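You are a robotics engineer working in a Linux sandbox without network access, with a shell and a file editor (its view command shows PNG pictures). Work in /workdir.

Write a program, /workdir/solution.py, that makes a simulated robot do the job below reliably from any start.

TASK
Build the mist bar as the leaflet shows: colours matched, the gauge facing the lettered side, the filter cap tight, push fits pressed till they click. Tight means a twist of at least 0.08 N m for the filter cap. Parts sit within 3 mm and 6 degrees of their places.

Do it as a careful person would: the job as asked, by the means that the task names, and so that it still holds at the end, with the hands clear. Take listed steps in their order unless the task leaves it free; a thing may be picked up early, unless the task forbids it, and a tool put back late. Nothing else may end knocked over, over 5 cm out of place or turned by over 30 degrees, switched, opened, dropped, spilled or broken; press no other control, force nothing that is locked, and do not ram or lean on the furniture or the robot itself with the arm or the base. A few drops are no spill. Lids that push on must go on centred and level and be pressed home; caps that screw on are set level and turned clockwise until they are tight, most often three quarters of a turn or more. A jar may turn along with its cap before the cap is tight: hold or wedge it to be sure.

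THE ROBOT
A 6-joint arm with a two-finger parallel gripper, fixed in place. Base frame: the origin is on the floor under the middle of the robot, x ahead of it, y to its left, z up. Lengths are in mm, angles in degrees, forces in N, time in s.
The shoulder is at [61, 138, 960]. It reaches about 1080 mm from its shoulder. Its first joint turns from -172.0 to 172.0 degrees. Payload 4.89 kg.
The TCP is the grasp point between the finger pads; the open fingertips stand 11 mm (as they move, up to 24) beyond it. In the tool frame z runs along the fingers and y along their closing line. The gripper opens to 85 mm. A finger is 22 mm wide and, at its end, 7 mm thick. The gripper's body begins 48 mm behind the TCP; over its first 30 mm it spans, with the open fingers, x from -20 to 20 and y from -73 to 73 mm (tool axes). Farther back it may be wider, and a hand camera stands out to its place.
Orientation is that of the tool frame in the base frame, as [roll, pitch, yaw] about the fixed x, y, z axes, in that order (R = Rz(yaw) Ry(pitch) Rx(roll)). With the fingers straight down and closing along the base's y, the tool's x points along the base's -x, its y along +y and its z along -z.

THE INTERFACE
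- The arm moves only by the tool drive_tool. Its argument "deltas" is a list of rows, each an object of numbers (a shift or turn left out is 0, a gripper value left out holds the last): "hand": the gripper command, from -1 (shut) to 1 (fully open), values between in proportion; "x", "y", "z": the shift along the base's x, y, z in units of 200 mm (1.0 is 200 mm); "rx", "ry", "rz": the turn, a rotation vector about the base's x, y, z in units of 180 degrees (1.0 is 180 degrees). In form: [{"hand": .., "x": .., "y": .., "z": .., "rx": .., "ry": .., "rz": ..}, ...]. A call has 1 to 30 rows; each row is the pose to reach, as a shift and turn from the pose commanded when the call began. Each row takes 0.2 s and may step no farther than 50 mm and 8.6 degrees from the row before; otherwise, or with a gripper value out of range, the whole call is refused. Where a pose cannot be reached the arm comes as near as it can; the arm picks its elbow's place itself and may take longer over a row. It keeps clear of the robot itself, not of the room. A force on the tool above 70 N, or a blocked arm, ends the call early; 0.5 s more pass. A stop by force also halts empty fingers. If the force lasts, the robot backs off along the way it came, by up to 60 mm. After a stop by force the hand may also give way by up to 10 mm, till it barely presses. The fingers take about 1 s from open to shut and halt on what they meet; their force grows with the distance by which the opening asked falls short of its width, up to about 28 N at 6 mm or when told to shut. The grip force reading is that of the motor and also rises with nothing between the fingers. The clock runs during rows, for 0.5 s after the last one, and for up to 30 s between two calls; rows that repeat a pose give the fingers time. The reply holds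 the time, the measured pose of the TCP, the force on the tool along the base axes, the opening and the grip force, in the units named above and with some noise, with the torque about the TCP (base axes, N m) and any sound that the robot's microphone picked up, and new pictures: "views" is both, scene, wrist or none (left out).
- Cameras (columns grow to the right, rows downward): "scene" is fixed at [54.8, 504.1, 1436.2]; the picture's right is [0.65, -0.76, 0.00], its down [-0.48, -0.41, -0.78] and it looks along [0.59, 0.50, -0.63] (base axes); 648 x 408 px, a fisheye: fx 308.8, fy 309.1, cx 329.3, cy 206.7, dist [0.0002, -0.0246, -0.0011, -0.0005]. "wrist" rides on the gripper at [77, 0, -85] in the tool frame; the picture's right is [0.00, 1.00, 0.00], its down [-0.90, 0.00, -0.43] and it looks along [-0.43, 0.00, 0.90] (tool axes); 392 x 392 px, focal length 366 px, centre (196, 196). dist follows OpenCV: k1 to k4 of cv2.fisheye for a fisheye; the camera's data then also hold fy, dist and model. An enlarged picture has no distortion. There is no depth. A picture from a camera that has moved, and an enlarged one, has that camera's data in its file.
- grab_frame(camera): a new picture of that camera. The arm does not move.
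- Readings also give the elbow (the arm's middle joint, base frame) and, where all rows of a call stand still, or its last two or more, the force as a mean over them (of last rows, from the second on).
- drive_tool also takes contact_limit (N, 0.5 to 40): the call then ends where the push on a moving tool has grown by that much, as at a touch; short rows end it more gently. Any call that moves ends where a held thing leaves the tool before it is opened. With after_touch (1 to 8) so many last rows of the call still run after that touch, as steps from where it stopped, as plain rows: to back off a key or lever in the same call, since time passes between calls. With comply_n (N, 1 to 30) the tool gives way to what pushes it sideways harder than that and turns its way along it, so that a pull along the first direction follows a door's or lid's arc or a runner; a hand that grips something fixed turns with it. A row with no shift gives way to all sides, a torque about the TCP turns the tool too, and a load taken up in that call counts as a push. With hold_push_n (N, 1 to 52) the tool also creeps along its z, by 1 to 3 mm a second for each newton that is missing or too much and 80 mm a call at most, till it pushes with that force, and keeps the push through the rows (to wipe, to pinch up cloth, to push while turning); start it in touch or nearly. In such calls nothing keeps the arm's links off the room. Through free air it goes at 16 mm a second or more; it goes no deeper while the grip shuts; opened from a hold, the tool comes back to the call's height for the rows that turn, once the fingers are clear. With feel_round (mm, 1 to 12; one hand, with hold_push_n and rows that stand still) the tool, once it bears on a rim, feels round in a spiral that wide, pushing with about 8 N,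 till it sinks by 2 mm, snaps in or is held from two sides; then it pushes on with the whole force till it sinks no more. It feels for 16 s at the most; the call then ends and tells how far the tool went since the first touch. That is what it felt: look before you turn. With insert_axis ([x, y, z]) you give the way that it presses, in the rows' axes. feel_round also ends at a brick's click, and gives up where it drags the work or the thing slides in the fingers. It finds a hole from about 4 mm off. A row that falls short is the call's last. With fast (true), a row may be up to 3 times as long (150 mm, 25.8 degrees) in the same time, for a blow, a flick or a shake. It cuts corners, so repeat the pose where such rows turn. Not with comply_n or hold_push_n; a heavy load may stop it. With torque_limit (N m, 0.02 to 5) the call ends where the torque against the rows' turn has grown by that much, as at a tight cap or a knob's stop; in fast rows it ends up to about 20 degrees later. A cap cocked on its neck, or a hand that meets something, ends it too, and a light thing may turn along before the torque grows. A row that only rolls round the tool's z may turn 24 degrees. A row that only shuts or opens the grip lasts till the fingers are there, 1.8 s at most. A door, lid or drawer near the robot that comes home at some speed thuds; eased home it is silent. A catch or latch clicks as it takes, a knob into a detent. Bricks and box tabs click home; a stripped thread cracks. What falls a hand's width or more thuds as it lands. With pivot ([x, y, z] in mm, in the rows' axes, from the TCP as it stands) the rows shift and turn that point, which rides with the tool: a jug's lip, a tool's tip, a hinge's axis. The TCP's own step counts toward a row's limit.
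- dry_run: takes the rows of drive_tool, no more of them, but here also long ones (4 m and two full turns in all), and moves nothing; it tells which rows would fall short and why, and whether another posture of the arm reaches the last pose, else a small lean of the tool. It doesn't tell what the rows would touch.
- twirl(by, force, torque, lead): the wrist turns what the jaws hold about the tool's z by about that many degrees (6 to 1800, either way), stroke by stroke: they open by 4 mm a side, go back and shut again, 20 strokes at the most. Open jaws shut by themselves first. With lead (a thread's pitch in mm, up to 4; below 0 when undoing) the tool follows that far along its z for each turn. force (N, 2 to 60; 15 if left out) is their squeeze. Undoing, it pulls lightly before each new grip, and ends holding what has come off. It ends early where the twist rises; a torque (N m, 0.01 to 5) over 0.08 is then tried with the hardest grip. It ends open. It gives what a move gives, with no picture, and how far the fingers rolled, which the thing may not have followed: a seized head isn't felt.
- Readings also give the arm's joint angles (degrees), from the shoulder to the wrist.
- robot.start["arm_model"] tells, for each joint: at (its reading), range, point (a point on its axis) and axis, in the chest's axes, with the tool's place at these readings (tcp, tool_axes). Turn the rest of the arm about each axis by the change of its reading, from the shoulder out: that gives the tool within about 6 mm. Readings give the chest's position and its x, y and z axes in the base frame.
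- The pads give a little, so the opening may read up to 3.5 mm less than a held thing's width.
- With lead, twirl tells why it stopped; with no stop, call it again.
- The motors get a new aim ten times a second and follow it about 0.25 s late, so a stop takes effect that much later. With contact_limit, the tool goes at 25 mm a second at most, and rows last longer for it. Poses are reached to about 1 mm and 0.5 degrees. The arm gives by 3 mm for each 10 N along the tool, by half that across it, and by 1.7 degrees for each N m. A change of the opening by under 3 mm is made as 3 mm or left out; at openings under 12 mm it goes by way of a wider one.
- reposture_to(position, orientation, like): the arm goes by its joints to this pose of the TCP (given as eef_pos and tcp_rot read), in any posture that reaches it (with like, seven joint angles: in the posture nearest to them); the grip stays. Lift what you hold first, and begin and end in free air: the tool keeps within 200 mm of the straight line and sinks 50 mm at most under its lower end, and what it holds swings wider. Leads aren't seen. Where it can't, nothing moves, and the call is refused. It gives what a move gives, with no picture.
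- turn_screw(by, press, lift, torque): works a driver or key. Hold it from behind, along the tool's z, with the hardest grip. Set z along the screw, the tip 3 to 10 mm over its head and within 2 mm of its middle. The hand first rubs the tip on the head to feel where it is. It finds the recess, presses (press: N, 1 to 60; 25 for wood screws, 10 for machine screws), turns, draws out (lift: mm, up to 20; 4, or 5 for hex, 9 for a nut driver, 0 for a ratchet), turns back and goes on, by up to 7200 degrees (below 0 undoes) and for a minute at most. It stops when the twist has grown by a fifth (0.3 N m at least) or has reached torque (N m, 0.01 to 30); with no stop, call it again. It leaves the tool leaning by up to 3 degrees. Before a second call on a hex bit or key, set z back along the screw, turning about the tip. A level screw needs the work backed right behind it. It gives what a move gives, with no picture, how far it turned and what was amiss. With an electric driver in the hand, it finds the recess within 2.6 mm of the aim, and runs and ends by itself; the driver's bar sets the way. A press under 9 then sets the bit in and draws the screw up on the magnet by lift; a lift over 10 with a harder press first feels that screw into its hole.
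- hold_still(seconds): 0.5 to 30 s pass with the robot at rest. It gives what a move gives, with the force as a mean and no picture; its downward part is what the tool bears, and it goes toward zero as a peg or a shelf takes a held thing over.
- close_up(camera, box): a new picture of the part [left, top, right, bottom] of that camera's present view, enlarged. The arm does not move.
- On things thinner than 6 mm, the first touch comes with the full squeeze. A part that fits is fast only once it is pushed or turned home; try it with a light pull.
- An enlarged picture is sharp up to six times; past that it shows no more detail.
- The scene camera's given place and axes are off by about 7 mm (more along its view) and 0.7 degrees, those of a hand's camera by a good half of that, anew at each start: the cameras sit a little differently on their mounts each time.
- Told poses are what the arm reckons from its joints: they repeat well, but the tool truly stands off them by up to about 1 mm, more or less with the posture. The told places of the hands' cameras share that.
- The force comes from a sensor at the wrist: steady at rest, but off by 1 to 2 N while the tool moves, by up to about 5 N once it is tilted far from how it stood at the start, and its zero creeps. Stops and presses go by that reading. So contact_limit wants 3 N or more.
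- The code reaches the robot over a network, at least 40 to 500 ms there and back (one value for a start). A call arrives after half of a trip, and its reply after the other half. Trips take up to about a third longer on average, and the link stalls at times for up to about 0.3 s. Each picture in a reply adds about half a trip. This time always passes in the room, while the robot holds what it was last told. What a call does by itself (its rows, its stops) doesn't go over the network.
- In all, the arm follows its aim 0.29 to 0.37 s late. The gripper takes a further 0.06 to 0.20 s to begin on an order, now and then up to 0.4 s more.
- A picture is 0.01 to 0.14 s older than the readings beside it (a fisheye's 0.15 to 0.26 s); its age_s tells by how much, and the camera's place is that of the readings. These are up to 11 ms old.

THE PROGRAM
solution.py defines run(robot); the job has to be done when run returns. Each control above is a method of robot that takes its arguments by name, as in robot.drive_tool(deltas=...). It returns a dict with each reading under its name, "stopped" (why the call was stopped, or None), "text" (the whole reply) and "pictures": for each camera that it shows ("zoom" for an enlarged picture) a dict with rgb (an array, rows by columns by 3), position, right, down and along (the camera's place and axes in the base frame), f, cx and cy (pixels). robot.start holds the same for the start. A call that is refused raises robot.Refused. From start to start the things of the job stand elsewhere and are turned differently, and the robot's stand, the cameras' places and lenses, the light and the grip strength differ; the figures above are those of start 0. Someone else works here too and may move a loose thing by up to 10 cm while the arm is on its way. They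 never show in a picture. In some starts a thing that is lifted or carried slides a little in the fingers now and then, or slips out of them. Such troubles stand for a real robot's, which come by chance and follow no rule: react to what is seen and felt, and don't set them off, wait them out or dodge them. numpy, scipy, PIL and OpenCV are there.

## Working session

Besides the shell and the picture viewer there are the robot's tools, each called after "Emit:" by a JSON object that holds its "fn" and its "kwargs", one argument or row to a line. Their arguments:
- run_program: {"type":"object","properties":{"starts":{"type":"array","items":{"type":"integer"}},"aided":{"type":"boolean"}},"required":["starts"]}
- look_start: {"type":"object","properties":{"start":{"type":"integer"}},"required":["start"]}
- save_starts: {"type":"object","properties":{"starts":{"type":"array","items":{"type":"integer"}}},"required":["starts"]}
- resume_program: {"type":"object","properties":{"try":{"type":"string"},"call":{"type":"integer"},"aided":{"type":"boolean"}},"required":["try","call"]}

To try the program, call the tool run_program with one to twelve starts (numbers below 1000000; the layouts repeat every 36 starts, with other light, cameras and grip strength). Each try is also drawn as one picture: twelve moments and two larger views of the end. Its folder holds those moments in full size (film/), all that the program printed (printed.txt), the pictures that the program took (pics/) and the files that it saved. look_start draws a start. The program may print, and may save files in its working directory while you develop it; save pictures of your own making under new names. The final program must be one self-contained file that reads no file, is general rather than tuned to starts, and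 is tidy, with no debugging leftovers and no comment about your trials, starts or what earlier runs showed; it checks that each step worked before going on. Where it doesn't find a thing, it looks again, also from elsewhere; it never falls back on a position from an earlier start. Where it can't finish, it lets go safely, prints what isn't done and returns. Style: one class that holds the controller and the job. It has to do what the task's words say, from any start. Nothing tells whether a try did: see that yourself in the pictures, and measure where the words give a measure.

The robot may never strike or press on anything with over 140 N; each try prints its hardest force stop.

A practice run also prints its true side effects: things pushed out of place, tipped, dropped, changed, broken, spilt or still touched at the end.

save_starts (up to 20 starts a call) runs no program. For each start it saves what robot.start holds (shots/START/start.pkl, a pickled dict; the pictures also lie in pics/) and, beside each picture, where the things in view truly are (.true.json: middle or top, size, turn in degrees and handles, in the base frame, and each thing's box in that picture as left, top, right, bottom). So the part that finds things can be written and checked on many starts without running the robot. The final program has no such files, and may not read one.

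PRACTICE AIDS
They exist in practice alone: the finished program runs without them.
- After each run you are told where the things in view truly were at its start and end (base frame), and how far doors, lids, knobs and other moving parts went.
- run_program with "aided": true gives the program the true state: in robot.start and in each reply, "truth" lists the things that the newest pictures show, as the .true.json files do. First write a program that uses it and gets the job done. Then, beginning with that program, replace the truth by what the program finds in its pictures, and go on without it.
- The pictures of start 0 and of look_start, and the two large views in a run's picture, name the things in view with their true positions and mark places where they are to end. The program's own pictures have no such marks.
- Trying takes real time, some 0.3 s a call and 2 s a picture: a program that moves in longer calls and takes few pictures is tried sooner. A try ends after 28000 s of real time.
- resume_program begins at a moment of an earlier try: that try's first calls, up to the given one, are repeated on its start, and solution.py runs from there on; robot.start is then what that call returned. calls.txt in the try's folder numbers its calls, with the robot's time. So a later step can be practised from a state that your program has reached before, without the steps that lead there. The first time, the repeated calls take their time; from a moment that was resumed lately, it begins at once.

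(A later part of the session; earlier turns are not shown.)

View /workdir/runs/034_start3067/film.png

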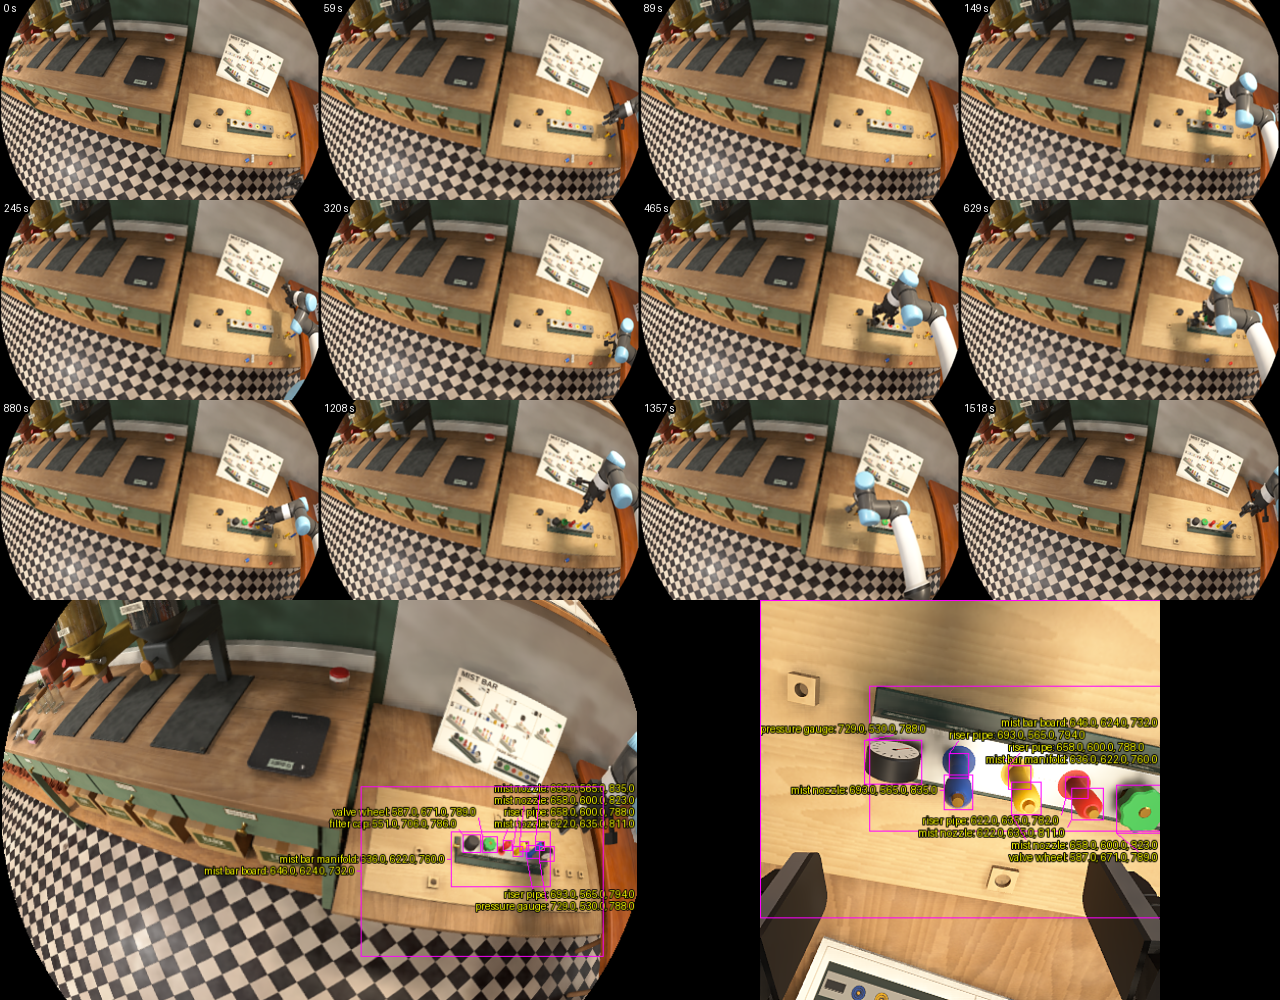

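```bash
cd /workdir && cat src/a_base.py
```

```text
"""Builds the mist bar with the wrist camera and the force sensor.

The manifold is found by its coloured rings, which also calibrate the camera.  Loose parts are found by
colour and measured by fitting their outlines.  Grasps are chosen against a height map of the bench; a part
that cannot go to its seat in one grasp is first laid down in a better way.  Lengths are mm, angles degrees.
"""
from itertools import compress, product
from types import SimpleNamespace as Record

import cv2
import numpy as np
from scipy.optimize import least_squares
from scipy.spatial.transform import Rotation

UP = np.array([0.0, 0.0, 1.0])


# ---------------------------------------------------------------- poses (4 x 4 matrices, also in stacks)

def unit(v):
    return v / np.maximum(np.linalg.norm(v, axis=-1, keepdims=True), 1e-9)


def pose(position=(0, 0, 0), axes=np.eye(3)):
    T = np.eye(4)
    T[:3, :3], T[:3, 3] = axes, position
    return T


def shift(x=0.0, y=0.0, z=0.0):
    return pose((x, y, z))


def turn(x=0.0, y=0.0, z=0.0):
    return pose(axes=Rotation.from_rotvec([x, y, z], degrees=True).as_matrix())


def apply(T, points):
    return points @ np.swapaxes(T[..., :3, :3], -1, -2) + (T[:3, 3] if T.ndim == 2 else T[..., None, :3, 3])


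def inverse(T):
    return np.linalg.inv(T)


def rotation_between(A, B):
    return Rotation.from_matrix(B[:3, :3] @ A[:3, :3].T).as_rotvec(degrees=True)


def angle(u, v):
    return np.degrees(np.arccos(np.clip((u * v).sum(-1), -1, 1)))


def length(v):
    return np.linalg.norm(v, axis=-1)


# ---------------------------------------------------------------- the robot

SHOULDER = np.array([60.0, 0.0, 960.0])
UPPER_ARM, FOREARM, WRIST_OFFSET, WRIST_LINK, HAND = 425.0, 392.0, 134.0, 100.0, 242.0
JOINT_LOW = np.array([-165, -90, 10, -60, 22, -169])
JOINT_HIGH = np.array([165, 105, 150, 267, 158, 169])
DOWN = turn(x=180)
CAMERA = pose((77, 0, -85), np.array([[0, -0.903, -0.43], [1, 0, 0], [0, -0.43, 0.903]]))
FULL_GAP, PAD_HALF_WIDTH = 85.0, 11.0


def azimuth(point):
    return np.degrees(np.arctan2(point[1] - SHOULDER[1], point[0] - SHOULDER[0]))


def polar(bearing, radius, z):
    return apply(turn(z=bearing), np.array([radius, 0, z])) + SHOULDER * (1, 1, 0)


def arm(T):
    """Joint angles (nan beyond reach) and points along the wrist and forearm, for the tool poses T."""
    x, z = T[..., :3, 0], T[..., :3, 2]
    wrist = T[..., :3, 3] - HAND * z
    w = wrist - SHOULDER
    with np.errstate(invalid='ignore'):
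        q1 = np.arctan2(w[..., 1], w[..., 0]) - np.arcsin(WRIST_OFFSET / length(w[..., :2]))
        out = np.stack([np.cos(q1), np.sin(q1), 0 * q1], -1)
        side = np.cross(UP, out)
        pitch = np.arctan2(-(z * out).sum(-1), -z[..., 2])
        link = np.cos(pitch)[..., None] * out - np.sin(pitch)[..., None] * UP
        end = w - WRIST_LINK * link - WRIST_OFFSET * side
        q3 = np.arccos((length(end) ** 2 - UPPER_ARM ** 2 - FOREARM ** 2) / (2 * UPPER_ARM * FOREARM))
        q2 = (np.arctan2((end * out).sum(-1), end[..., 2])
              - np.arctan2(FOREARM * np.sin(q3), UPPER_ARM + FOREARM * np.cos(q3)))
        q5 = np.arccos(np.clip((z * side).sum(-1), -1, 1))
        q6 = np.arctan2(-(x * np.cross(z, link)).sum(-1), -(x * link).sum(-1))
    points = [wrist, wrist - WRIST_LINK * link, SHOULDER + end + WRIST_OFFSET / 2 * side, SHOULDER + end]
    return np.degrees(np.stack([q1, q2, q3, q2 + q3 - pitch, q5, q6], -1)), np.stack(points, -2)


def reachable(T):
    q = arm(T)[0]
    return ((q > JOINT_LOW) & (q < JOINT_HIGH)).all(-1)


def wrist_angles(T):
    """The angles that make up a tool orientation; blending them keeps the wrist inside its range."""
    T = T.copy()
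    while np.isnan(arm(T)[0]).any():
        T[:3, 3] -= 5 * unit(T[:3, 3] - SHOULDER)
    q = arm(T)[0]
    return np.array([q[0], q[1] + q[2] - q[3], q[4], q[5]])


def wrist_orientation(a):
    return turn(z=a[0]) @ turn(y=a[1]) @ turn(x=90 - a[2]) @ turn(z=180 - a[3]) @ DOWN


def straight(start, goal, step):
    """Poses along the line from start to goal, `step` mm or 8 degrees apart at most."""
    way, spin = goal[:3, 3] - start[:3, 3], rotation_between(start, goal)
    count = int(max(length(way) / step, length(spin) / 8)) + 1
    return [pose(start[:3, 3] + way * t, turn(*spin * t)[:3, :3] @ start[:3, :3])
            for t in np.arange(1, count + 1) / count]


def swing(start, goal, z, step):
    """Poses from above start to above goal at the height z, round the base and drawn in where they are too far."""
    ends = [np.r_[azimuth(T[:3, 3]), length((T[:3, 3] - SHOULDER)[:2]), wrist_angles(T)] for T in (start, goal)]
    count = int(max(1.1 * length(goal[:2, 3] - start[:2, 3]) / step, abs(ends[1] - ends[0])[2:].sum() / 9)) + 2
    path = []
    for bearing, radius, *angles in np.linspace(*ends, count):
        T = shift(*polar(bearing, radius, z)) @ wrist_orientation(angles)
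        while not arm(T)[0][2] > JOINT_LOW[2] and radius > 400:
            radius -= 3
            T[:3, 3] = polar(bearing, radius, z)
        path.append(T)


def fingertip(gap):
    """How far the fingertips stand beyond the TCP."""
    return 24 - 57 * (1 - np.sqrt(1 - ((gap / 2 - 6) / 57) ** 2))


def hand_boxes(gap):
    """Boxes (x, y and z ranges) that hold the hand in the tool frame; the first six are the fingers."""
    tip, y = fingertip(gap), gap / 2
    halves = [((-11, 11), (y, y + 7.5), (tip - 38, tip)),
              ((-9, 9), (y + 7.5, y + 13), (tip - 45, tip - 6)),
              ((-12, 12), (y + 7.5, y + 22), (tip - 50, tip - 35)),
              ((-14, 14), (0, y + 33), (-66, tip - 42)),
              ((-22, 22), (0, y + 15), (-66, tip - 38)),
              ((-24, 24), (0, max(70, y + 33)), (-100, -52))]
    boxes = [(x, (s * y0, s * y1), z) for x, (y0, y1), z in halves for s in (1, -1)]
    return boxes + [((-47, 47), (-47, 47), (-HAND, -76)), ((40, 104), (-22, 22), (-120, -77)),
                    ((-68, -40), (-24, 24), (-138, -82))]


def hand_points(gap):
    points = []
    for number, box in enumerate(hand_boxes(gap)):
        step = 4 if number < 4 else 10 if number < 12 else 16
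        ticks = [np.linspace(a, b, int(abs(b - a) / step) + 2) for a, b in box]
        grid = np.stack(np.meshgrid(*ticks, indexing='ij'), -1)
        shell = np.ones(grid.shape[:3], bool)
        shell[1:-1, 1:-1, 1:-1] = False
        points.append(grid[shell])
    return np.concatenate(points).astype(np.float32)


# ---------------------------------------------------------------- shapes of the things

def round_section(radius=lambda t: 1.0, count=72):
    t = np.linspace(0, 2 * np.pi, count, endpoint=False)
    return np.stack([radius(t) * np.cos(t), radius(t) * np.sin(t)], -1)


def box_section(a, b, step=3.0):
    corners = np.array([(a, -b), (a, b), (-a, b), (-a, -b), (a, -b)], float)
    return np.concatenate([np.linspace(p, q, int(length(q - p) / step), endpoint=False)
                           for p, q in zip(corners, corners[1:])])


def solid(profile, section=round_section(), frame=np.eye(4)):
    """A body swept from a section.  Profile rows are (scale, height, material of the band that follows)."""
    scale, height = np.array([row[:2] for row in profile], float).T
    count = len(section)
    rings = apply(frame, np.dstack([scale[:, None, None] * section, np.repeat(height[:, None], count, 1)]))
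    ahead = np.roll(rings, -1, 1)
    normals = unit(np.cross(ahead[:-1] - rings[1:], ahead[1:] - rings[:-1]))
    edges, skin, bands = [], [], []
    for i, (_, _, material) in enumerate(profile[:-1]):
        rise, rim = rings[i + 1] - rings[i], ahead[i] - rings[i]
        pieces = int(length(rise).max() / 1.5) + 1
        rows = [rings[i] + rise * (k + 0.5) / pieces for k in range(pieces)]
        skin += rows + [rings[i]]
        if abs(height[i + 1] - height[i]) > 0.3:
            bands.append((rings[i:i + 2].reshape(-1, 3), material))
            edges += [(row, unit(rise), normals[i], np.roll(normals[i], 1, 0), np.zeros(count, bool),
                       length(rise) / pieces) for row in rows]
        if i:
            edges.append((rings[i] + rim / 2, unit(rim), normals[i - 1], normals[i],
                          np.full(count, material != profile[i - 1][2]), length(rim)))
    return Record(edges=edges, skin=skin, bands=bands, frame=frame, scale=scale,
                  height=height + 1e-6 * np.arange(len(height)),
                  bearings=np.arctan2(section[:, 1], section[:, 0]), radii=length(section))


def shape(*solids):
    """Joins solids.  Each edge sample has a tangent, the normals on its two sides and its share of length."""
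    points, tangents, left, right, seam, span = map(np.concatenate, zip(*[e for s in solids for e in s.edges]))
    centre = (points.min(0) + points.max(0)) / 2
    return Record(solids=solids, points=points, tangents=tangents, left=left, right=right, seam=seam, span=span,
                  skin=np.concatenate([row for s in solids for row in s.skin]), centre=centre,
                  bands=[band for s in solids for band in s.bands], radius=length(points - centre).max())


def end_over_end(thing):
    return shift(*thing.centre) @ turn(y=180) @ shift(*-thing.centre)


def block(a, b, low, high, frame=np.eye(4), step=3.0):
    return solid([(0, low, 'side'), (1, low, 'side'), (1, high, 'top'), (0, high, 'top')],
                 box_section(a, b, step), frame)


def painted_ring(x, radius, height):
    return solid([(radius + 1, height, 'top'), (radius, height, 'paint'), (0, height, 'paint')], frame=shift(x=x))


def riser_shape(size):
    return shape(solid([(0, 0, 'brass'), (3.5, 0, 'brass'), (5, 2, 'brass'), (5, 14, 'body'), (7.5, 14, 'body'),
                        (7.5, size - 9, 'body'), (4, size - 9, 'brass'), (4, size - 2, 'brass'),
                        (2.7, size, 'brass'), (0, size, 'brass')]))


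HEXAGON = round_section(lambda t: 1 / np.cos(t % (np.pi / 3) - np.pi / 6))
NOZZLE = shape(solid([(0, 0, 'hole'), (4.3, 0, 'foot'), (9.5, 0, 'body'), (9.5, 16, 'body'), (6, 21, 'body'),
                      (4.5, 21, 'brass'), (3.5, 26, 'brass'), (0, 26, 'brass')]))
CARTRIDGE = shape(solid([(0, 0, 'body'), (6.6, 0, 'body'), (8, 2, 'body'), (8, 42, 'body'), (6.6, 44, 'body'),
                         (0, 44, 'body')]))
CAP = shape(solid([(0, 0, 'hole'), (12.5, 0, 'body'), (18.2, 0, 'body'), (18.2, 25, 'body'), (15.2, 30.5, 'top'),
                   (0, 30.5, 'top')]))
WHEEL = shape(solid([(0, 0, 'body'), (8, 0, 'body'), (8, 10.6, 'body'), (0, 10.6, 'body')]),
              solid([(0, 10.5, 'body'), (17, 10.5, 'body'), (18.46, 12, 'body'), (18.46, 21, 'body'),
                     (17, 22.5, 'body'), (0, 22.5, 'body')], round_section(lambda t: 1 - 0.0563 * np.cos(8 * t), 96)),
              solid([(6, 22.5, 'body'), (4.9, 22.5, 'brass'), (3.9, 23.5, 'brass'), (0, 23.5, 'brass')]))
DIAL = shift(z=43)
GAUGE = shape(solid([(0, 0, 'brass'), (3.8, 0, 'brass'), (5, 2, 'brass'), (5, 14, 'brass'), (0, 14, 'brass')]),
              solid([(0, 13.7, 'brass'), (6.93, 13.7, 'brass'), (6.93, 25, 'brass'), (0, 25, 'brass')], HEXAGON,
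                    turn(z=30)),
              solid([(0, -9.1, 'body'), (18.7, -9.1, 'body'), (20, -7.9, 'body'), (20, 7.9, 'body'),
                     (18.7, 9.1, 'body'), (0, 9.1, 'body')], frame=DIAL @ turn(x=90)))

# The manifold's frame lies in its top face; x runs from the filter to the gauge and the lettering faces -y.
MANIFOLD_HEIGHT, BOARD_THICKNESS = 38.0, 12.0
FILTER_X, VALVE_X, GAUGE_X, NECK_TOP = -125, -75, 125, 8.0
RINGS = {'red': -25, 'yellow': 25, 'blue': 75}
RISER_SIZES = {'red': 51, 'yellow': 63, 'blue': 75}
RING_MARKS = [painted_ring(x, 13.8, 0.35) for x in RINGS.values()]
FITTINGS = [solid([(12, 0, 'brass'), (12, NECK_TOP, 'brass'), (8.6, NECK_TOP, 'hole'), (0, NECK_TOP, 'hole')],
                  frame=shift(x=FILTER_X)),
            solid([(7.8, 0, 'brass'), (7.8, 7, 'brass'), (0, 7, 'brass')], HEXAGON, shift(x=VALVE_X) @ turn(z=30)),
            solid([(4, 7, 'brass'), (4, 17, 'brass'), (3, 18, 'brass'), (0, 18, 'brass')], frame=shift(x=VALVE_X))]
RING_ROW = shape(*RING_MARKS)
MANIFOLD_TOP = shape(*RING_MARKS, *FITTINGS, painted_ring(GAUGE_X, 5.4, 0),
                     solid([(1.01, -0.2, 'side'), (1, -0.2, 'top'), (0.99, -0.2, 'top')], box_section(149.7, 22.8)))
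MANIFOLD = shape(*FITTINGS, block(150, 23, -32, 0), block(155, 40, -MANIFOLD_HEIGHT, -32),
                 solid([(5, 0, 'brass'), (5, 16, 'brass'), (0, 16, 'brass')], frame=shift(-150, 0, -15) @ turn(y=-90)))

# The board's frame lies in its top face, with y away from the robot.  Holders are (x, y, half width, height).
# Parts are sought on the board and on the bench that surrounds it.
BOARD_HALF, SURROUND = (390, 160), 140
BOARD = shape(block(*BOARD_HALF, -BOARD_THICKNESS, 0, step=6.0))
HOLDERS = [(215, -35, 12, 12), (275, -35, 12, 12), (335, -35, 12, 12), (-260, -32, 12, 12), (-215, -112, 15, 12),
           (0, 125, 15, 6)]


# ---------------------------------------------------------------- the parts, in the leaflet's order

LEANS = (0, 15, 30, 38, 45, 52, 60, 75, 90, 110, 135, 180)


def grip(width, low, high, across=0.0, frame=np.eye(4), leans=LEANS):
    """Grasps that close along the frame's y on a patch: from low to high on its z, and `across` to each side."""
    x, z = np.meshgrid(np.arange(-across, across + 0.1), np.arange(low, high + 0.1))
    patch, tip, grasps = np.column_stack([x.ravel(), 0 * x.ravel(), z.ravel()]), fingertip(width), []
    for lean, side in product(leans, (1, -1)):
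        T = turn(y=side * lean) @ DOWN
        corners = apply(T, np.array([(PAD_HALF_WIDTH, 0, tip), (-PAD_HALF_WIDTH, 0, tip)]))
        for beyond, lowest in product((4, 5.5, 7, 11, 15), np.linspace(low - 16, high - 3, 9)):
            G = shift(-side * beyond - side * (side * corners[:, 0]).min(), 0, lowest - corners[:, 2].min()) @ T
            points = apply(inverse(G), patch)
            inside = np.min([PAD_HALF_WIDTH - abs(points[:, 0]), tip - points[:, 2], points[:, 2] - tip + 34], 0)
            if inside.max() > 2.7:
                touch = patch[inside > 0]
                grasps.append(Record(pose=frame @ G, width=width, middle=apply(frame, touch.mean(0)), rough=False,
                                     cost=6 / inside.max() + 12 / (1 + length(np.ptp(touch, axis=0)))))
    return grasps


def part(name, thing, colour, seat, entry, grasps, **traits):
    """A part meets its seat's mouth `entry` mm above the seat and is let go `short` mm above it.

    It looks alike after each `step` of spin; `looks` and `phases` are the spins that the search for it tries.
    One that `rocks` has so much play on its seat that it can click home while leaning.
    """
    for grasp in grasps:
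        grasp.cost += length(grasp.middle - thing.centre) / 25
    usual = dict(joint='push', short=0, step=15, stands=True, reversible=False, rocks=False, looks=(0,), phases=(0,))
    return Record(name=name, shape=thing, colour=colour, seat=seat, entry=entry, grasps=grasps, **usual | traits)


PARTS = {each.name: each for each in [
    part('filter cartridge', CARTRIDGE, 'grey', shift(x=FILTER_X, z=-20), 28, grip(16, 2, 42),
         joint='drop', short=13, reversible=True),
    part('filter cap', CAP, 'grey', shift(x=FILTER_X, z=0.8), 23, grip(36, 1, 25), joint='screw', short=5.8),
    part('valve wheel', WHEEL, 'green', shift(x=VALVE_X, z=7.8) @ turn(z=22.5), 10.2, grip(37, 12, 21, 3),
         step=45, phases=(0, 15, 30)),
    *[part(f'{colour} riser', riser_shape(size), colour, shift(x=RINGS[colour], z=-14), 14, grip(15, 14, size - 9),
           stands=False) for colour, size in RISER_SIZES.items()],
    *[part(f'{colour} nozzle', NOZZLE, colour, shift(x=RINGS[colour], z=size - 23), 9, grip(19, 0, 16), rocks=True)
      for colour, size in RISER_SIZES.items()],
    part('gauge', GAUGE, 'grey', shift(x=GAUGE_X, z=-14), 14,
         [grasp for spin in (0, 180) for grasp in grip(18, -12, 12, 12, DIAL @ turn(z=spin), LEANS[:6])
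          + grip(40, -1, 1, 8, DIAL @ turn(z=spin + 90))], step=360, stands=False, looks=(90, 0))]}
```

```bash
cd /workdir && cat src/b_vision.py
```

```text
# ---------------------------------------------------------------- height map of the bench, in the board's frame

MAP_HALF = (680, 360)
# What stands beside and behind the board, as (left, right, front, height): the next tables, their load, the leaflet.
FURNITURE = [(445, np.inf, -np.inf, 40), (-np.inf, -520, -90, 200), (-260, 260, 290, 270), (-np.inf, -660, -90, 400),
             (660, np.inf, -90, 400)]


def cells(board, points):
    local = (points[..., :2] - board[:2, 3]) @ board[:2, :2]
    return tuple(np.clip(local[..., k] + MAP_HALF[k] + 0.5, 0, 2 * MAP_HALF[k] - 1).astype(np.intp) for k in (1, 0))


def spread_out(image, radius):
    return cv2.dilate(image, cv2.getStructuringElement(cv2.MORPH_ELLIPSE, (2 * radius + 1,) * 2))


def terrain(board, things):
    """Heights of the bench and of the (shape, pose) things: as they are, and with margins for hand and arm."""
    y, x = np.ogrid[-MAP_HALF[1]:MAP_HALF[1], -MAP_HALF[0]:MAP_HALF[0]]
    ground = np.where((abs(x) <= BOARD_HALF[0]) & (abs(y) <= BOARD_HALF[1]), 0, -BOARD_THICKNESS).astype(np.float32)
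    solids = np.full_like(ground, -100)
    for hx, hy, half, height in HOLDERS:
        solids[(abs(x - hx) <= half) & (abs(y - hy) <= half)] = height
    for thing, T in things:
        points = apply(T, thing.skin)
        np.maximum.at(solids, cells(board, points), (points[:, 2] - board[2, 3]).astype(np.float32))
    solids = cv2.morphologyEx(solids, cv2.MORPH_CLOSE, np.ones((3, 3), np.uint8))
    room = np.full_like(ground, -100)
    for left, right, front, height in FURNITURE:
        room[(x > left) & (x < right) & (y > front)] = height
    exact, level = np.maximum(ground, solids), np.float32(board[2, 3])
    near = np.maximum(spread_out(exact, 2), room)
    wide = np.maximum(np.maximum(spread_out(ground, 5), spread_out(solids, 6) + 4), room)
    return Record(board=board, exact=exact + level, near=near + level, wide=wide + level,
                  arm=cv2.dilate(near, np.ones((101, 101), np.uint8)) + level)


def headroom(land, layer, T, points):
    """The least height of the points, carried by the poses T, over a layer of the terrain."""
    placed = apply(T.astype(np.float32), points)
    return (placed[..., 2] - getattr(land, layer)[cells(land.board, placed)]).min(-1)


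def arm_headroom(land, T):
    points = np.nan_to_num(arm(T)[1])
    return (points[..., 2] - land.arm[cells(land.board, points)]).min(-1) - 62


def out_of_sight(land, points, eye):
    ray = points[:, None] + unit(eye - points)[:, None] * np.arange(1.5, 110, 2.0)[:, None]
    return (ray[..., 2] < land.exact[cells(land.board, ray)] - 1).any(1)


# ---------------------------------------------------------------- pictures

BOARD_HUES = np.array([0.2, 0.33])


def make_view(picture, mount, gap):
    axes = Rotation.from_matrix(np.column_stack([picture[k] for k in ('right', 'down', 'along')])).as_matrix()
    told, rgb = pose(picture['position'], axes), np.asarray(picture['rgb'], np.float32)
    smooth = cv2.GaussianBlur(rgb, (0, 0), 0.8)
    r, g, b = np.log(smooth + 25).transpose(2, 0, 1)
    view = Record(told=told, camera=told @ mount, f=picture['f'], centre=np.array([picture['cx'], picture['cy']]) - 0.5,
                  rgb=rgb, smooth=smooth, tint=np.dstack([r - g, g - b, g / 4]), size=np.array(rgb.shape[1::-1]))
    fingers = [apply(told @ inverse(CAMERA), np.array(list(product(*box)))) for box in hand_boxes(gap)[:6]]
    view.fingers = paint(view, fingers)
    return view


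def project(view, points):
    local = (points - view.camera[:3, 3]) @ view.camera[:3, :3]
    return local[..., :2] / np.maximum(local[..., 2:], 5.0) * view.f + view.centre


def on_plane(view, pixel, z):
    ray = view.camera[:3, :3] @ np.append((pixel - view.centre) / view.f, 1)
    return view.camera[:3, 3] + ray * (z - view.camera[2, 3]) / ray[2]


def scale_at(view, point):
    return view.f / ((point - view.camera[:3, 3]) @ view.camera[:3, 2])


def sample(image, pixels, outside=0.0):
    pixels = pixels.astype(np.float32)
    return cv2.remap(image, pixels[..., 0], pixels[..., 1], cv2.INTER_LINEAR, borderValue=(outside,) * 4)


def paint(view, clouds):
    """The part of the picture that the convex hulls of the point clouds cover."""
    mask = np.zeros(view.size[::-1], np.uint8)
    for cloud in clouds:
        hull = cv2.convexHull(np.round(project(view, cloud) * 8).astype(np.int32))
        cv2.fillConvexPoly(mask, hull, 1, shift=3)
    return mask


def silhouette(view, things):
    return paint(view, [apply(T, cloud) for thing, T in things for cloud, _ in thing.bands])


def plane_grid(frame, half_x, half_y, step):
    x, y = np.meshgrid(np.arange(-half_x, half_x + 1e-6, step), np.arange(-half_y, half_y + 1e-6, step))
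    return apply(frame, np.dstack([x, y, 0 * x]))


def ramp(value, no, yes):
    return np.clip(2 * (value - no) / (yes - no) - 1, -1, 1).astype(np.float32)


def hues(view):
    """Red over green and green over blue, as logarithms: shadows drop out of them."""
    r, g, b = np.log(view.smooth + 10).transpose(2, 0, 1)
    return np.dstack([r - g, g - b])


def evidence(view, colour, wood=BOARD_HUES):
    """For each pixel, from -1 to 1: does it show that colour?  The board's hues set the white balance."""
    rg, gb = (hues(view) - wood + BOARD_HUES).transpose(2, 0, 1)
    signs = {'red': [(rg - gb, 0.1, 0.45)],
             'blue': [(rg + gb, 0.08, -0.22)],
             'green': [(rg, -0.02, -0.25), (gb, -0.1, 0.05)],
             'yellow': [(gb, 0.45, 0.75), (rg, 0.65, 0.45)],
             'brass': [(gb, 0.38, 0.6), (rg, 0.7, 0.5)],
             'wood': [(rg + gb, 0.38, 0.48), (rg, 0.55, 0.45), (gb, 0.6, 0.5), (rg, 0.05, 0.12)],
             'grey': [(rg + gb, 0.48, 0.3), (rg + gb, -0.2, -0.02), (rg, -0.15, -0.05),
                      (view.smooth[..., 0], 254, 244)]}
    return np.min([ramp(*sign) for sign in signs[colour]], 0)


# ---------------------------------------------------------------- fitting outlines

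def buried(thing, points):
    hit = np.zeros(points.shape[:-1], bool)
    for s in thing.solids:
        q = apply(inverse(s.frame), points)
        radius = np.interp(np.arctan2(q[..., 1], q[..., 0]), s.bearings, s.radii, period=2 * np.pi)
        hit |= ((length(q[..., :2]) < radius * np.interp(q[..., 2], s.height, s.scale) - 0.3)
                & (q[..., 2] > s.height[0] + 0.2) & (q[..., 2] < s.height[-1] - 0.2))
    return hit


def outline(view, thing, T, land):
    """Which edge samples of the thing show in the view: silhouettes and seams that nothing hides."""
    eye = view.camera[:3, 3]
    sight = unit(apply(inverse(T), eye) - thing.points)
    left, right = (thing.left * sight).sum(1) > 0, (thing.right * sight).sum(1) > 0
    index = np.flatnonzero((left != right) | (left & thing.seam))
    pixels = project(view, apply(T, thing.points[index]))
    framed = ((pixels > 4) & (pixels < view.size - 5)).all(1)
    index, (columns, rows) = index[framed], np.round(pixels[framed]).astype(int).T
    index = index[view.fingers[rows, columns] == 0]
    rays = thing.points[index, None] + sight[index, None] * np.arange(0.7, 45, 1.2)[:, None]
    index = index[~buried(thing, rays).any(1)]
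    return index if land is None else index[~out_of_sight(land, apply(T, thing.points[index]), eye)]


def find_edges(view, thing, T, index, reach):
    """Looks across the outline, `reach` mm each way, for the edge that the picture shows."""
    points = apply(T, thing.points[index])
    pixels, scale = project(view, points), scale_at(view, points)
    along = unit(project(view, points + 0.1 * thing.tangents[index] @ T[:3, :3].T) - pixels)
    across = np.column_stack([along[:, 1], -along[:, 0]])
    width = max(reach * np.median(scale), 2.5)
    steps = np.arange(-width - 1, width + 1.01, 0.5)
    line = np.clip(pixels[:, None] + across[:, None] * steps[:, None], 0, view.size - 1)
    steps = steps[2:-2]
    contrast, sharp = (length(p[:, 4:] - p[:, :-4]) for p in (sample(view.tint, line), sample(view.rgb, line)))
    best = (contrast * np.exp(-0.5 * (steps / width) ** 2)).argmax(1)
    sharp *= abs(steps - steps[best][:, None]) < 2.1
    sharp = np.maximum(sharp - 0.6 * sharp.max(1, keepdims=True), 0) + 1e-9
    offset = (sharp * steps).sum(1) / sharp.sum(1)
    seen = contrast[np.arange(len(best)), best] > 0.04
    return Record(view=view, points=thing.points[index], pixels=pixels + across * offset[:, None],
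                  across=across / scale[:, None], weight=thing.span[index] * seen, span=thing.span[index])


def fit(views, thing, start, leeway, reaches, land=None, mount=None):
    """Moves a pose till the thing's outline lies on the edges in the views.

    `leeway` tells how far the start may be off (x, y, z and the turns about them).  With `mount`, the camera's
    seat on the hand is solved for too.  The quality is the share of the outline that lies on an edge.
    """
    centre = shift(*apply(start, thing.centre))
    leeway = np.array(list(leeway) + ([] if mount is None else [5, 5, 5, 0.6, 0.6, 0.6]), float)

    def settle(x):
        seat = None if mount is None else mount @ shift(*x[6:9]) @ turn(*x[9:])
        for view in views if mount is not None else ():
            view.camera = view.told @ seat
        return centre @ shift(*x[:3]) @ turn(*x[3:6]) @ inverse(centre) @ start, seat

    def misses(x):
        T = settle(x)[0]
        return np.concatenate([((project(e.view, apply(T, e.points)) - e.pixels) * e.across).sum(1) for e in edges])

    x, quality, shown = np.zeros(len(leeway)), 0.0, 0.0
    for reach in reaches:
        T = settle(x)[0]
        outlines = [(view, outline(view, thing, T, land)) for view in views]
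        edges = [find_edges(view, thing, T, index, reach) for view, index in outlines if len(index) > 5]
        if not edges:
            quality = 0.0
            break
        miss, weight = misses(x), np.concatenate([e.weight for e in edges])
        slope = np.stack([(misses(x + 0.01 * d) - miss) / 0.01 for d in np.eye(len(x))], 1)
        step, noise = np.zeros_like(x), 0.2 + 0.3 * reach
        for _ in range(4):
            trust = weight / noise ** 2 / (1 + ((miss + slope @ step) / (0.3 * reach)) ** 2)
            step = -np.linalg.solve(slope.T @ (slope * trust[:, None]) + np.diag(leeway ** -2.0),
                                    slope.T @ (trust * miss) + x / leeway ** 2)
        x, shown = x + step, sum(e.span.sum() for e in edges)
        quality = (weight * np.exp(-((miss + slope @ step) / (0.5 * reach)) ** 2)).sum() / shown
    T, seat = settle(x)
    return Record(pose=T, mount=seat, quality=quality, shown=shown)


# ---------------------------------------------------------------- finding things

def ring_match(image, step):
    """How well each place in a top view, `step` mm to the pixel, matches one of the manifold's rings."""
    distance = length(plane_grid(np.eye(4), 20, 20, step))
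    ring, around = (distance > 7) & (distance < 12.5), (distance > 16) & (distance < 20.5)
    return cv2.filter2D(image, -1, (ring / ring.sum() - around / around.sum()).astype(np.float32) / 2)


def spot_manifold(view, heights):
    """The likeliest manifold in the view: a red and a blue ring on a metal bar, level at one of the heights."""
    step, best = 2.5, Record(score=-np.inf)
    colours = [evidence(view, colour) for colour in ('red', 'blue')] + [ramp(abs(hues(view).sum(2)), 0.45, 0.15)]

    def ahead(image, yaw, x):
        offset = -x / step * turn(z=yaw)[:2, 0]
        return cv2.warpAffine(image, np.column_stack([np.eye(2), offset]), image.shape[::-1])

    for z in heights:
        grid = plane_grid(shift(*on_plane(view, view.size / 2, z)), 450, 450, step)
        red, blue, metal = (sample(image, project(view, grid), -1.0) for image in colours)
        red, blue, metal = ring_match(red, step), ring_match(blue, step), cv2.blur(metal, (7, 7))
        for yaw in range(0, 360, 3):
            score = (np.minimum(ahead(red, yaw, RINGS['red']), ahead(blue, yaw, RINGS['blue']))
                     + 0.1 * (metal + sum(ahead(metal, yaw, x) for x in (-50, 50, 100))))
            if score.max() > best.score:
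                origin = grid[np.unravel_index(score.argmax(), score.shape)]
                best = Record(score=score.max(), pose=shift(*origin) @ turn(z=yaw))
    return best


def sight_rings(views, manifold):
    """The manifold's pose and the camera's seat on the hand, roughly, from the middles of the red and blue rings."""
    sightings = []
    for view, colour in product(views, ('red', 'blue')):
        grid = plane_grid(manifold @ shift(x=RINGS[colour]), 50, 50, 1)
        match = ring_match(sample(evidence(view, colour), project(view, grid), -1.0), 1)
        if match.max() > 0.5:
            sightings.append((view, RINGS[colour], project(view, grid[match > match.max() - 0.02].mean(0))))

    def settle(x):
        return shift(*x[:3]) @ manifold @ turn(z=x[3]), shift(*x[4:7]) @ turn(*x[7:])

    def misses(x):
        (T, mount), offsets = settle(x), [x / (15, 15, 20, 4, 8, 8, 8, 1, 1, 1)]
        for view, along, pixel in sightings:
            view.camera = view.told @ mount
            offsets.append((project(view, (T @ shift(x=along))[:3, 3]) - pixel) / 2)
        return np.concatenate(offsets)

    return settle(least_squares(misses, np.zeros(10), loss='soft_l1').x)


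def spot_board(views, manifold):
    """The board under the manifold: the rectangle of its size that is lighter than what lies around it."""
    step, best = 3.0, Record(score=-1.0)
    half_x, half_y = (round(half / step) for half in BOARD_HALF)
    middle = manifold[:3, 3] - MANIFOLD_HEIGHT * UP
    for yaw in azimuth(middle) - 90 + np.arange(-45, 45, 1.0):
        frame = shift(*middle) @ turn(z=yaw)
        grid = plane_grid(frame, 660, 330, step)
        rises, count = np.zeros((2,) + grid.shape[:2], np.float32), 1e-3
        for view in views:
            light = sample(np.where(view.fingers, np.nan, 4 * view.tint[..., 2]), project(view, grid), np.nan)
            slopes = np.clip(np.gradient(light), -0.04, 0.04)
            rises, count = rises + np.nan_to_num(slopes), count + np.isfinite(slopes)
        long_sides = cv2.blur(rises[0] / count[0], (2 * half_x, 1))
        short_sides = cv2.blur(rises[1] / count[1], (1, 2 * half_y))
        score = (np.roll(long_sides, half_y, 0) - np.roll(long_sides, -half_y, 0)
                 + np.roll(short_sides, half_x, 1) - np.roll(short_sides, -half_x, 1)) / 0.16
        score, grid = (a[half_y:-half_y, half_x:-half_x] for a in (score, grid))
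        if score.max() > best.score:
            centre = grid[np.unravel_index(score.argmax(), score.shape)]
            best = Record(score=score.max(), pose=shift(*centre) @ turn(z=yaw))
    return best


def board_hues(views, board):
    grid = plane_grid(board, *BOARD_HALF, 5)
    seen = np.concatenate([sample(np.where((view.fingers | (view.smooth[..., 0] > 245))[..., None], np.nan, hues(view)),
                                  project(view, grid), np.nan).reshape(-1, 2) for view in views])
    return np.nanmedian(seen, 0)


def agreement(views, images, grid):
    """The mean of the images at the points of the grid, over the views that show them."""
    values = np.array([sample(image, project(view, grid), np.nan) for view, image in zip(views, images)])
    return np.nansum(values, 0) / (np.isfinite(values).sum(0) + 0.3)


def bench_outline(views, board, wood):
    """The corners of the wooden top round the board: the rectangle in which the wood ends most sharply."""
    images = [np.where(view.fingers, np.nan, evidence(view, 'wood', wood)) for view in views]
    best, step = Record(sharpness=-1.0), 2.0
    for yaw in np.arange(-12, 12.1, 0.5):
        frame = board @ shift(z=-BOARD_THICKNESS) @ turn(z=yaw)
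        reaches, sharpness = [], 0.0
        for side, (out, along) in enumerate([BOARD_HALF, BOARD_HALF[::-1]] * 2):
            strip = frame @ turn(z=90 * side) @ shift(x=out + SURROUND / 2)
            profile = agreement(views, images, plane_grid(strip, SURROUND / 2, along, step)).mean(0)
            drop = profile[:-4] - profile[4:]
            edge = np.append(drop > 0.2, True).argmax()
            reaches.append(out + step * (edge + 4))
            sharpness += drop.max() ** 2
        if sharpness > best.sharpness:
            right, far, left, near = reaches
            corners = np.array([(right, far, 0), (-left, far, 0), (-left, -near, 0), (right, -near, 0)])
            best = Record(sharpness=sharpness, corners=apply(frame, corners))
    return best.corners


def unexplained(view, bench, things):
    """Where the view shows the bench top, clear of the fingers and of the things that are known."""
    rim = np.concatenate([np.linspace(a, b, 12) for a, b in zip(bench.corners, np.roll(bench.corners, 1, 0))])
    rim = rim[(rim - view.camera[:3, 3]) @ view.camera[:3, 2] > 40]
    scale = scale_at(view, on_plane(view, view.size / 2, bench.board[2, 3]))
    taken = spread_out(silhouette(view, things) | view.fingers, 2 + int(2.5 * scale))
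    return (paint(view, [rim]) > 0) & (taken == 0)


def find_blobs(views, bench, things, colours):
    """Places on the bench where the views agree on a colour that the known things don't account for."""
    masks, blobs = [unexplained(view, bench, things) for view in views], []
    grids = [plane_grid(bench.board @ shift(z=z), *np.add(BOARD_HALF, SURROUND), 2) for z in (-4, 8, 20, 36, 52)]
    for colour in colours:
        images = [np.where(mask, evidence(view, colour, bench.wood), np.nan) for view, mask in zip(views, masks)]
        scores = np.array([cv2.GaussianBlur(agreement(views, images, grid), (0, 0), 2) for grid in grids])
        best = scores.max(0)
        for row, column in np.argwhere((best == spread_out(best, 8)) & (best > 0.05)):
            blobs.append(Record(colour=colour, score=best[row, column],
                                point=grids[scores[:, row, column].argmax()][row, column]))
    return sorted(blobs, key=lambda blob: -blob.score)


def coarse(view, images, point):
    """The view and its images at about a pixel to the mm."""
    size = np.maximum(view.size * min(1 / scale_at(view, point), 1), 32).astype(int)
    ratio = size[0] / view.size[0]
    small = Record(camera=view.camera, f=view.f * ratio, centre=(view.centre + 0.5) * ratio - 0.5, size=size)
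    return small, [cv2.resize(image, tuple(size), interpolation=cv2.INTER_AREA) for image in images]


def stencils(view, thing, T):
    body, brass = (paint(view, [apply(T, cloud[::3]) for cloud, material in thing.bands if material == wanted])
                   for wanted in ('body', 'brass'))
    return body.astype(np.float32), (brass > body).astype(np.float32)


def appraise(found, part, shots, board):
    """Adds to a fit how well it covers the part's colours, and its merit, which is less where it can't rest so."""
    layers = [pair for small, images in shots for pair in zip(images, stencils(small, part.shape, found.pose))]
    gain = sum((image * stencil).sum() for image, stencil in layers)
    found.cover = gain / (1 + sum((abs(image) * stencil).sum() for image, stencil in layers))
    points = apply(inverse(board) @ found.pose, part.shape.points)
    sunk = (np.where((abs(points[:, :2]) + 4 < BOARD_HALF).all(1), 0, -BOARD_THICKNESS) - points[:, 2]).max()
    upended = not part.stands and found.pose[2, 2] < -0.7
    found.merit, found.part = gain * (0.2 + found.quality) / max(1, sunk / 2, 10 * upended), part
    return found


def spill(found, shots):
    """From 0 to 1: how far the part's colour goes on around it, as it does with a patch of something bigger."""
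    around = []
    for small, (image, _) in shots:
        mask = sum(stencils(small, found.part.shape, found.pose)).astype(np.uint8)
        around += list(image[spread_out(mask, 7) > spread_out(mask, 2)])
    return min(1 + sum(around) / (1 + len(around)), 1)


def colour_shots(views, part, point, bench, things):
    masks = [unexplained(view, bench, things) for view in views]
    return [coarse(view, [mask * evidence(view, c, bench.wood) for c in (part.colour, 'brass')], point)
            for view, mask in zip(views, masks)]


def recognise(views, part, point, bench, land, things):
    """The pose near the point in which the part best explains the views: by its colours, then by its edges."""
    thing, shots = part.shape, colour_shots(views, part, point, bench, things)
    levels = bench.board[2, 3] + np.arange(-6, 72, 2.5)
    grid = np.concatenate([plane_grid(shift(*point[:2], z), 27, 27, 1.5) for z in levels])
    pixels, support = [project(small, grid) for small, _ in shots], land.wide[cells(land.board, grid)]

    def guess(T):
        score = 0
        for (small, images), at in zip(shots, pixels):
            masks = stencils(small, thing, shift(*on_plane(small, small.size // 2, point[2])) @ T)
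            x, y, w, h = cv2.boundingRect(sum(masks).astype(np.uint8))
            score += sample(sum(cv2.filter2D(image, -1, mask[y:y + h, x:x + w], anchor=(w // 2, h // 2),
                                             borderType=cv2.BORDER_CONSTANT)
                                for image, mask in zip(images, masks) if mask.any()),
                            at + (x + w // 2, y + h // 2) - small.size // 2)
        low = grid[..., 2] + apply(T, thing.points)[:, 2].min()
        score = np.where((low > bench.board[2, 3] - BOARD_THICKNESS - 3) & (low < support + 6), score, -np.inf)
        return score.max(), shift(*grid.reshape(-1, 3)[score.argmax()]) @ T

    fits = []
    for tilt, spin in product((0, 24, 48, 70, 90, 110, 132) + (156, 180) * part.stands, part.looks):
        bearings = np.linspace(0, 360, max(1, round(24 * np.sin(np.radians(tilt)))), endpoint=False)
        start = max((guess(turn(z=b) @ turn(y=tilt) @ turn(z=spin) @ shift(*-thing.centre)) for b in bearings),
                    key=lambda pair: pair[0])[1]
        starts = [start @ turn(z=phase) for phase in part.phases] + [start @ end_over_end(thing)] * (tilt == 90)
        fits += [fit(views, thing, T, (4, 4, 4, 15, 15, 15), (4, 3, 2, 1.2), land) for T in starts]
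    fits = sorted((appraise(found, part, shots, bench.board) for found in fits), key=lambda found: -found.merit)
    fits = [fit(views, thing, found.pose, (4, 4, 4, 15, 15, 15), (3, 2, 1.5, 1, 0.7), land) for found in fits[:3]]
    best = max((appraise(found, part, shots, bench.board) for found in fits), key=lambda found: found.merit)
    best.trust = (best.quality - 0.25 * spill(best, shots)) * (best.cover > 0.05)
    return best


def settled(thing, T, board):
    """The pose, set square on the board or the bench where it nearly is so."""
    up, centre = T[2, :3], shift(*thing.centre)
    square = unit(np.where(abs(up) < 0.09, 0, up))
    T = T @ centre @ turn(*np.degrees(np.cross(square, up))) @ inverse(centre)
    low = apply(T, thing.points)[:, 2].min() - board[2, 3]
    return next((shift(z=level - low) @ T for level in (0, -BOARD_THICKNESS) if abs(level - low) < 3), T)


def face_forward(gauge, views):
    """The gauge's pose with -y out of its face: the dial shows the needle's dark hub, the back is plain."""
    votes = 0.0
    for view, side in product(views, (1, -1)):
        face = gauge @ DIAL @ turn(x=90 * side) @ shift(z=9)
        facing = unit(view.camera[:3, 3] - face[:3, 3]) @ face[:3, 2]
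        light = 4 * sample(view.tint[..., 2], project(view, plane_grid(face, 9, 9, 0.5)))
        hub = (cv2.GaussianBlur(light, (0, 0), 5) - light)[11:-11, 11:-11].max()
        votes += side * max(facing, 0) * min(hub - 0.22, 0.2)
    return gauge if votes >= 0 else gauge @ turn(z=180)
```

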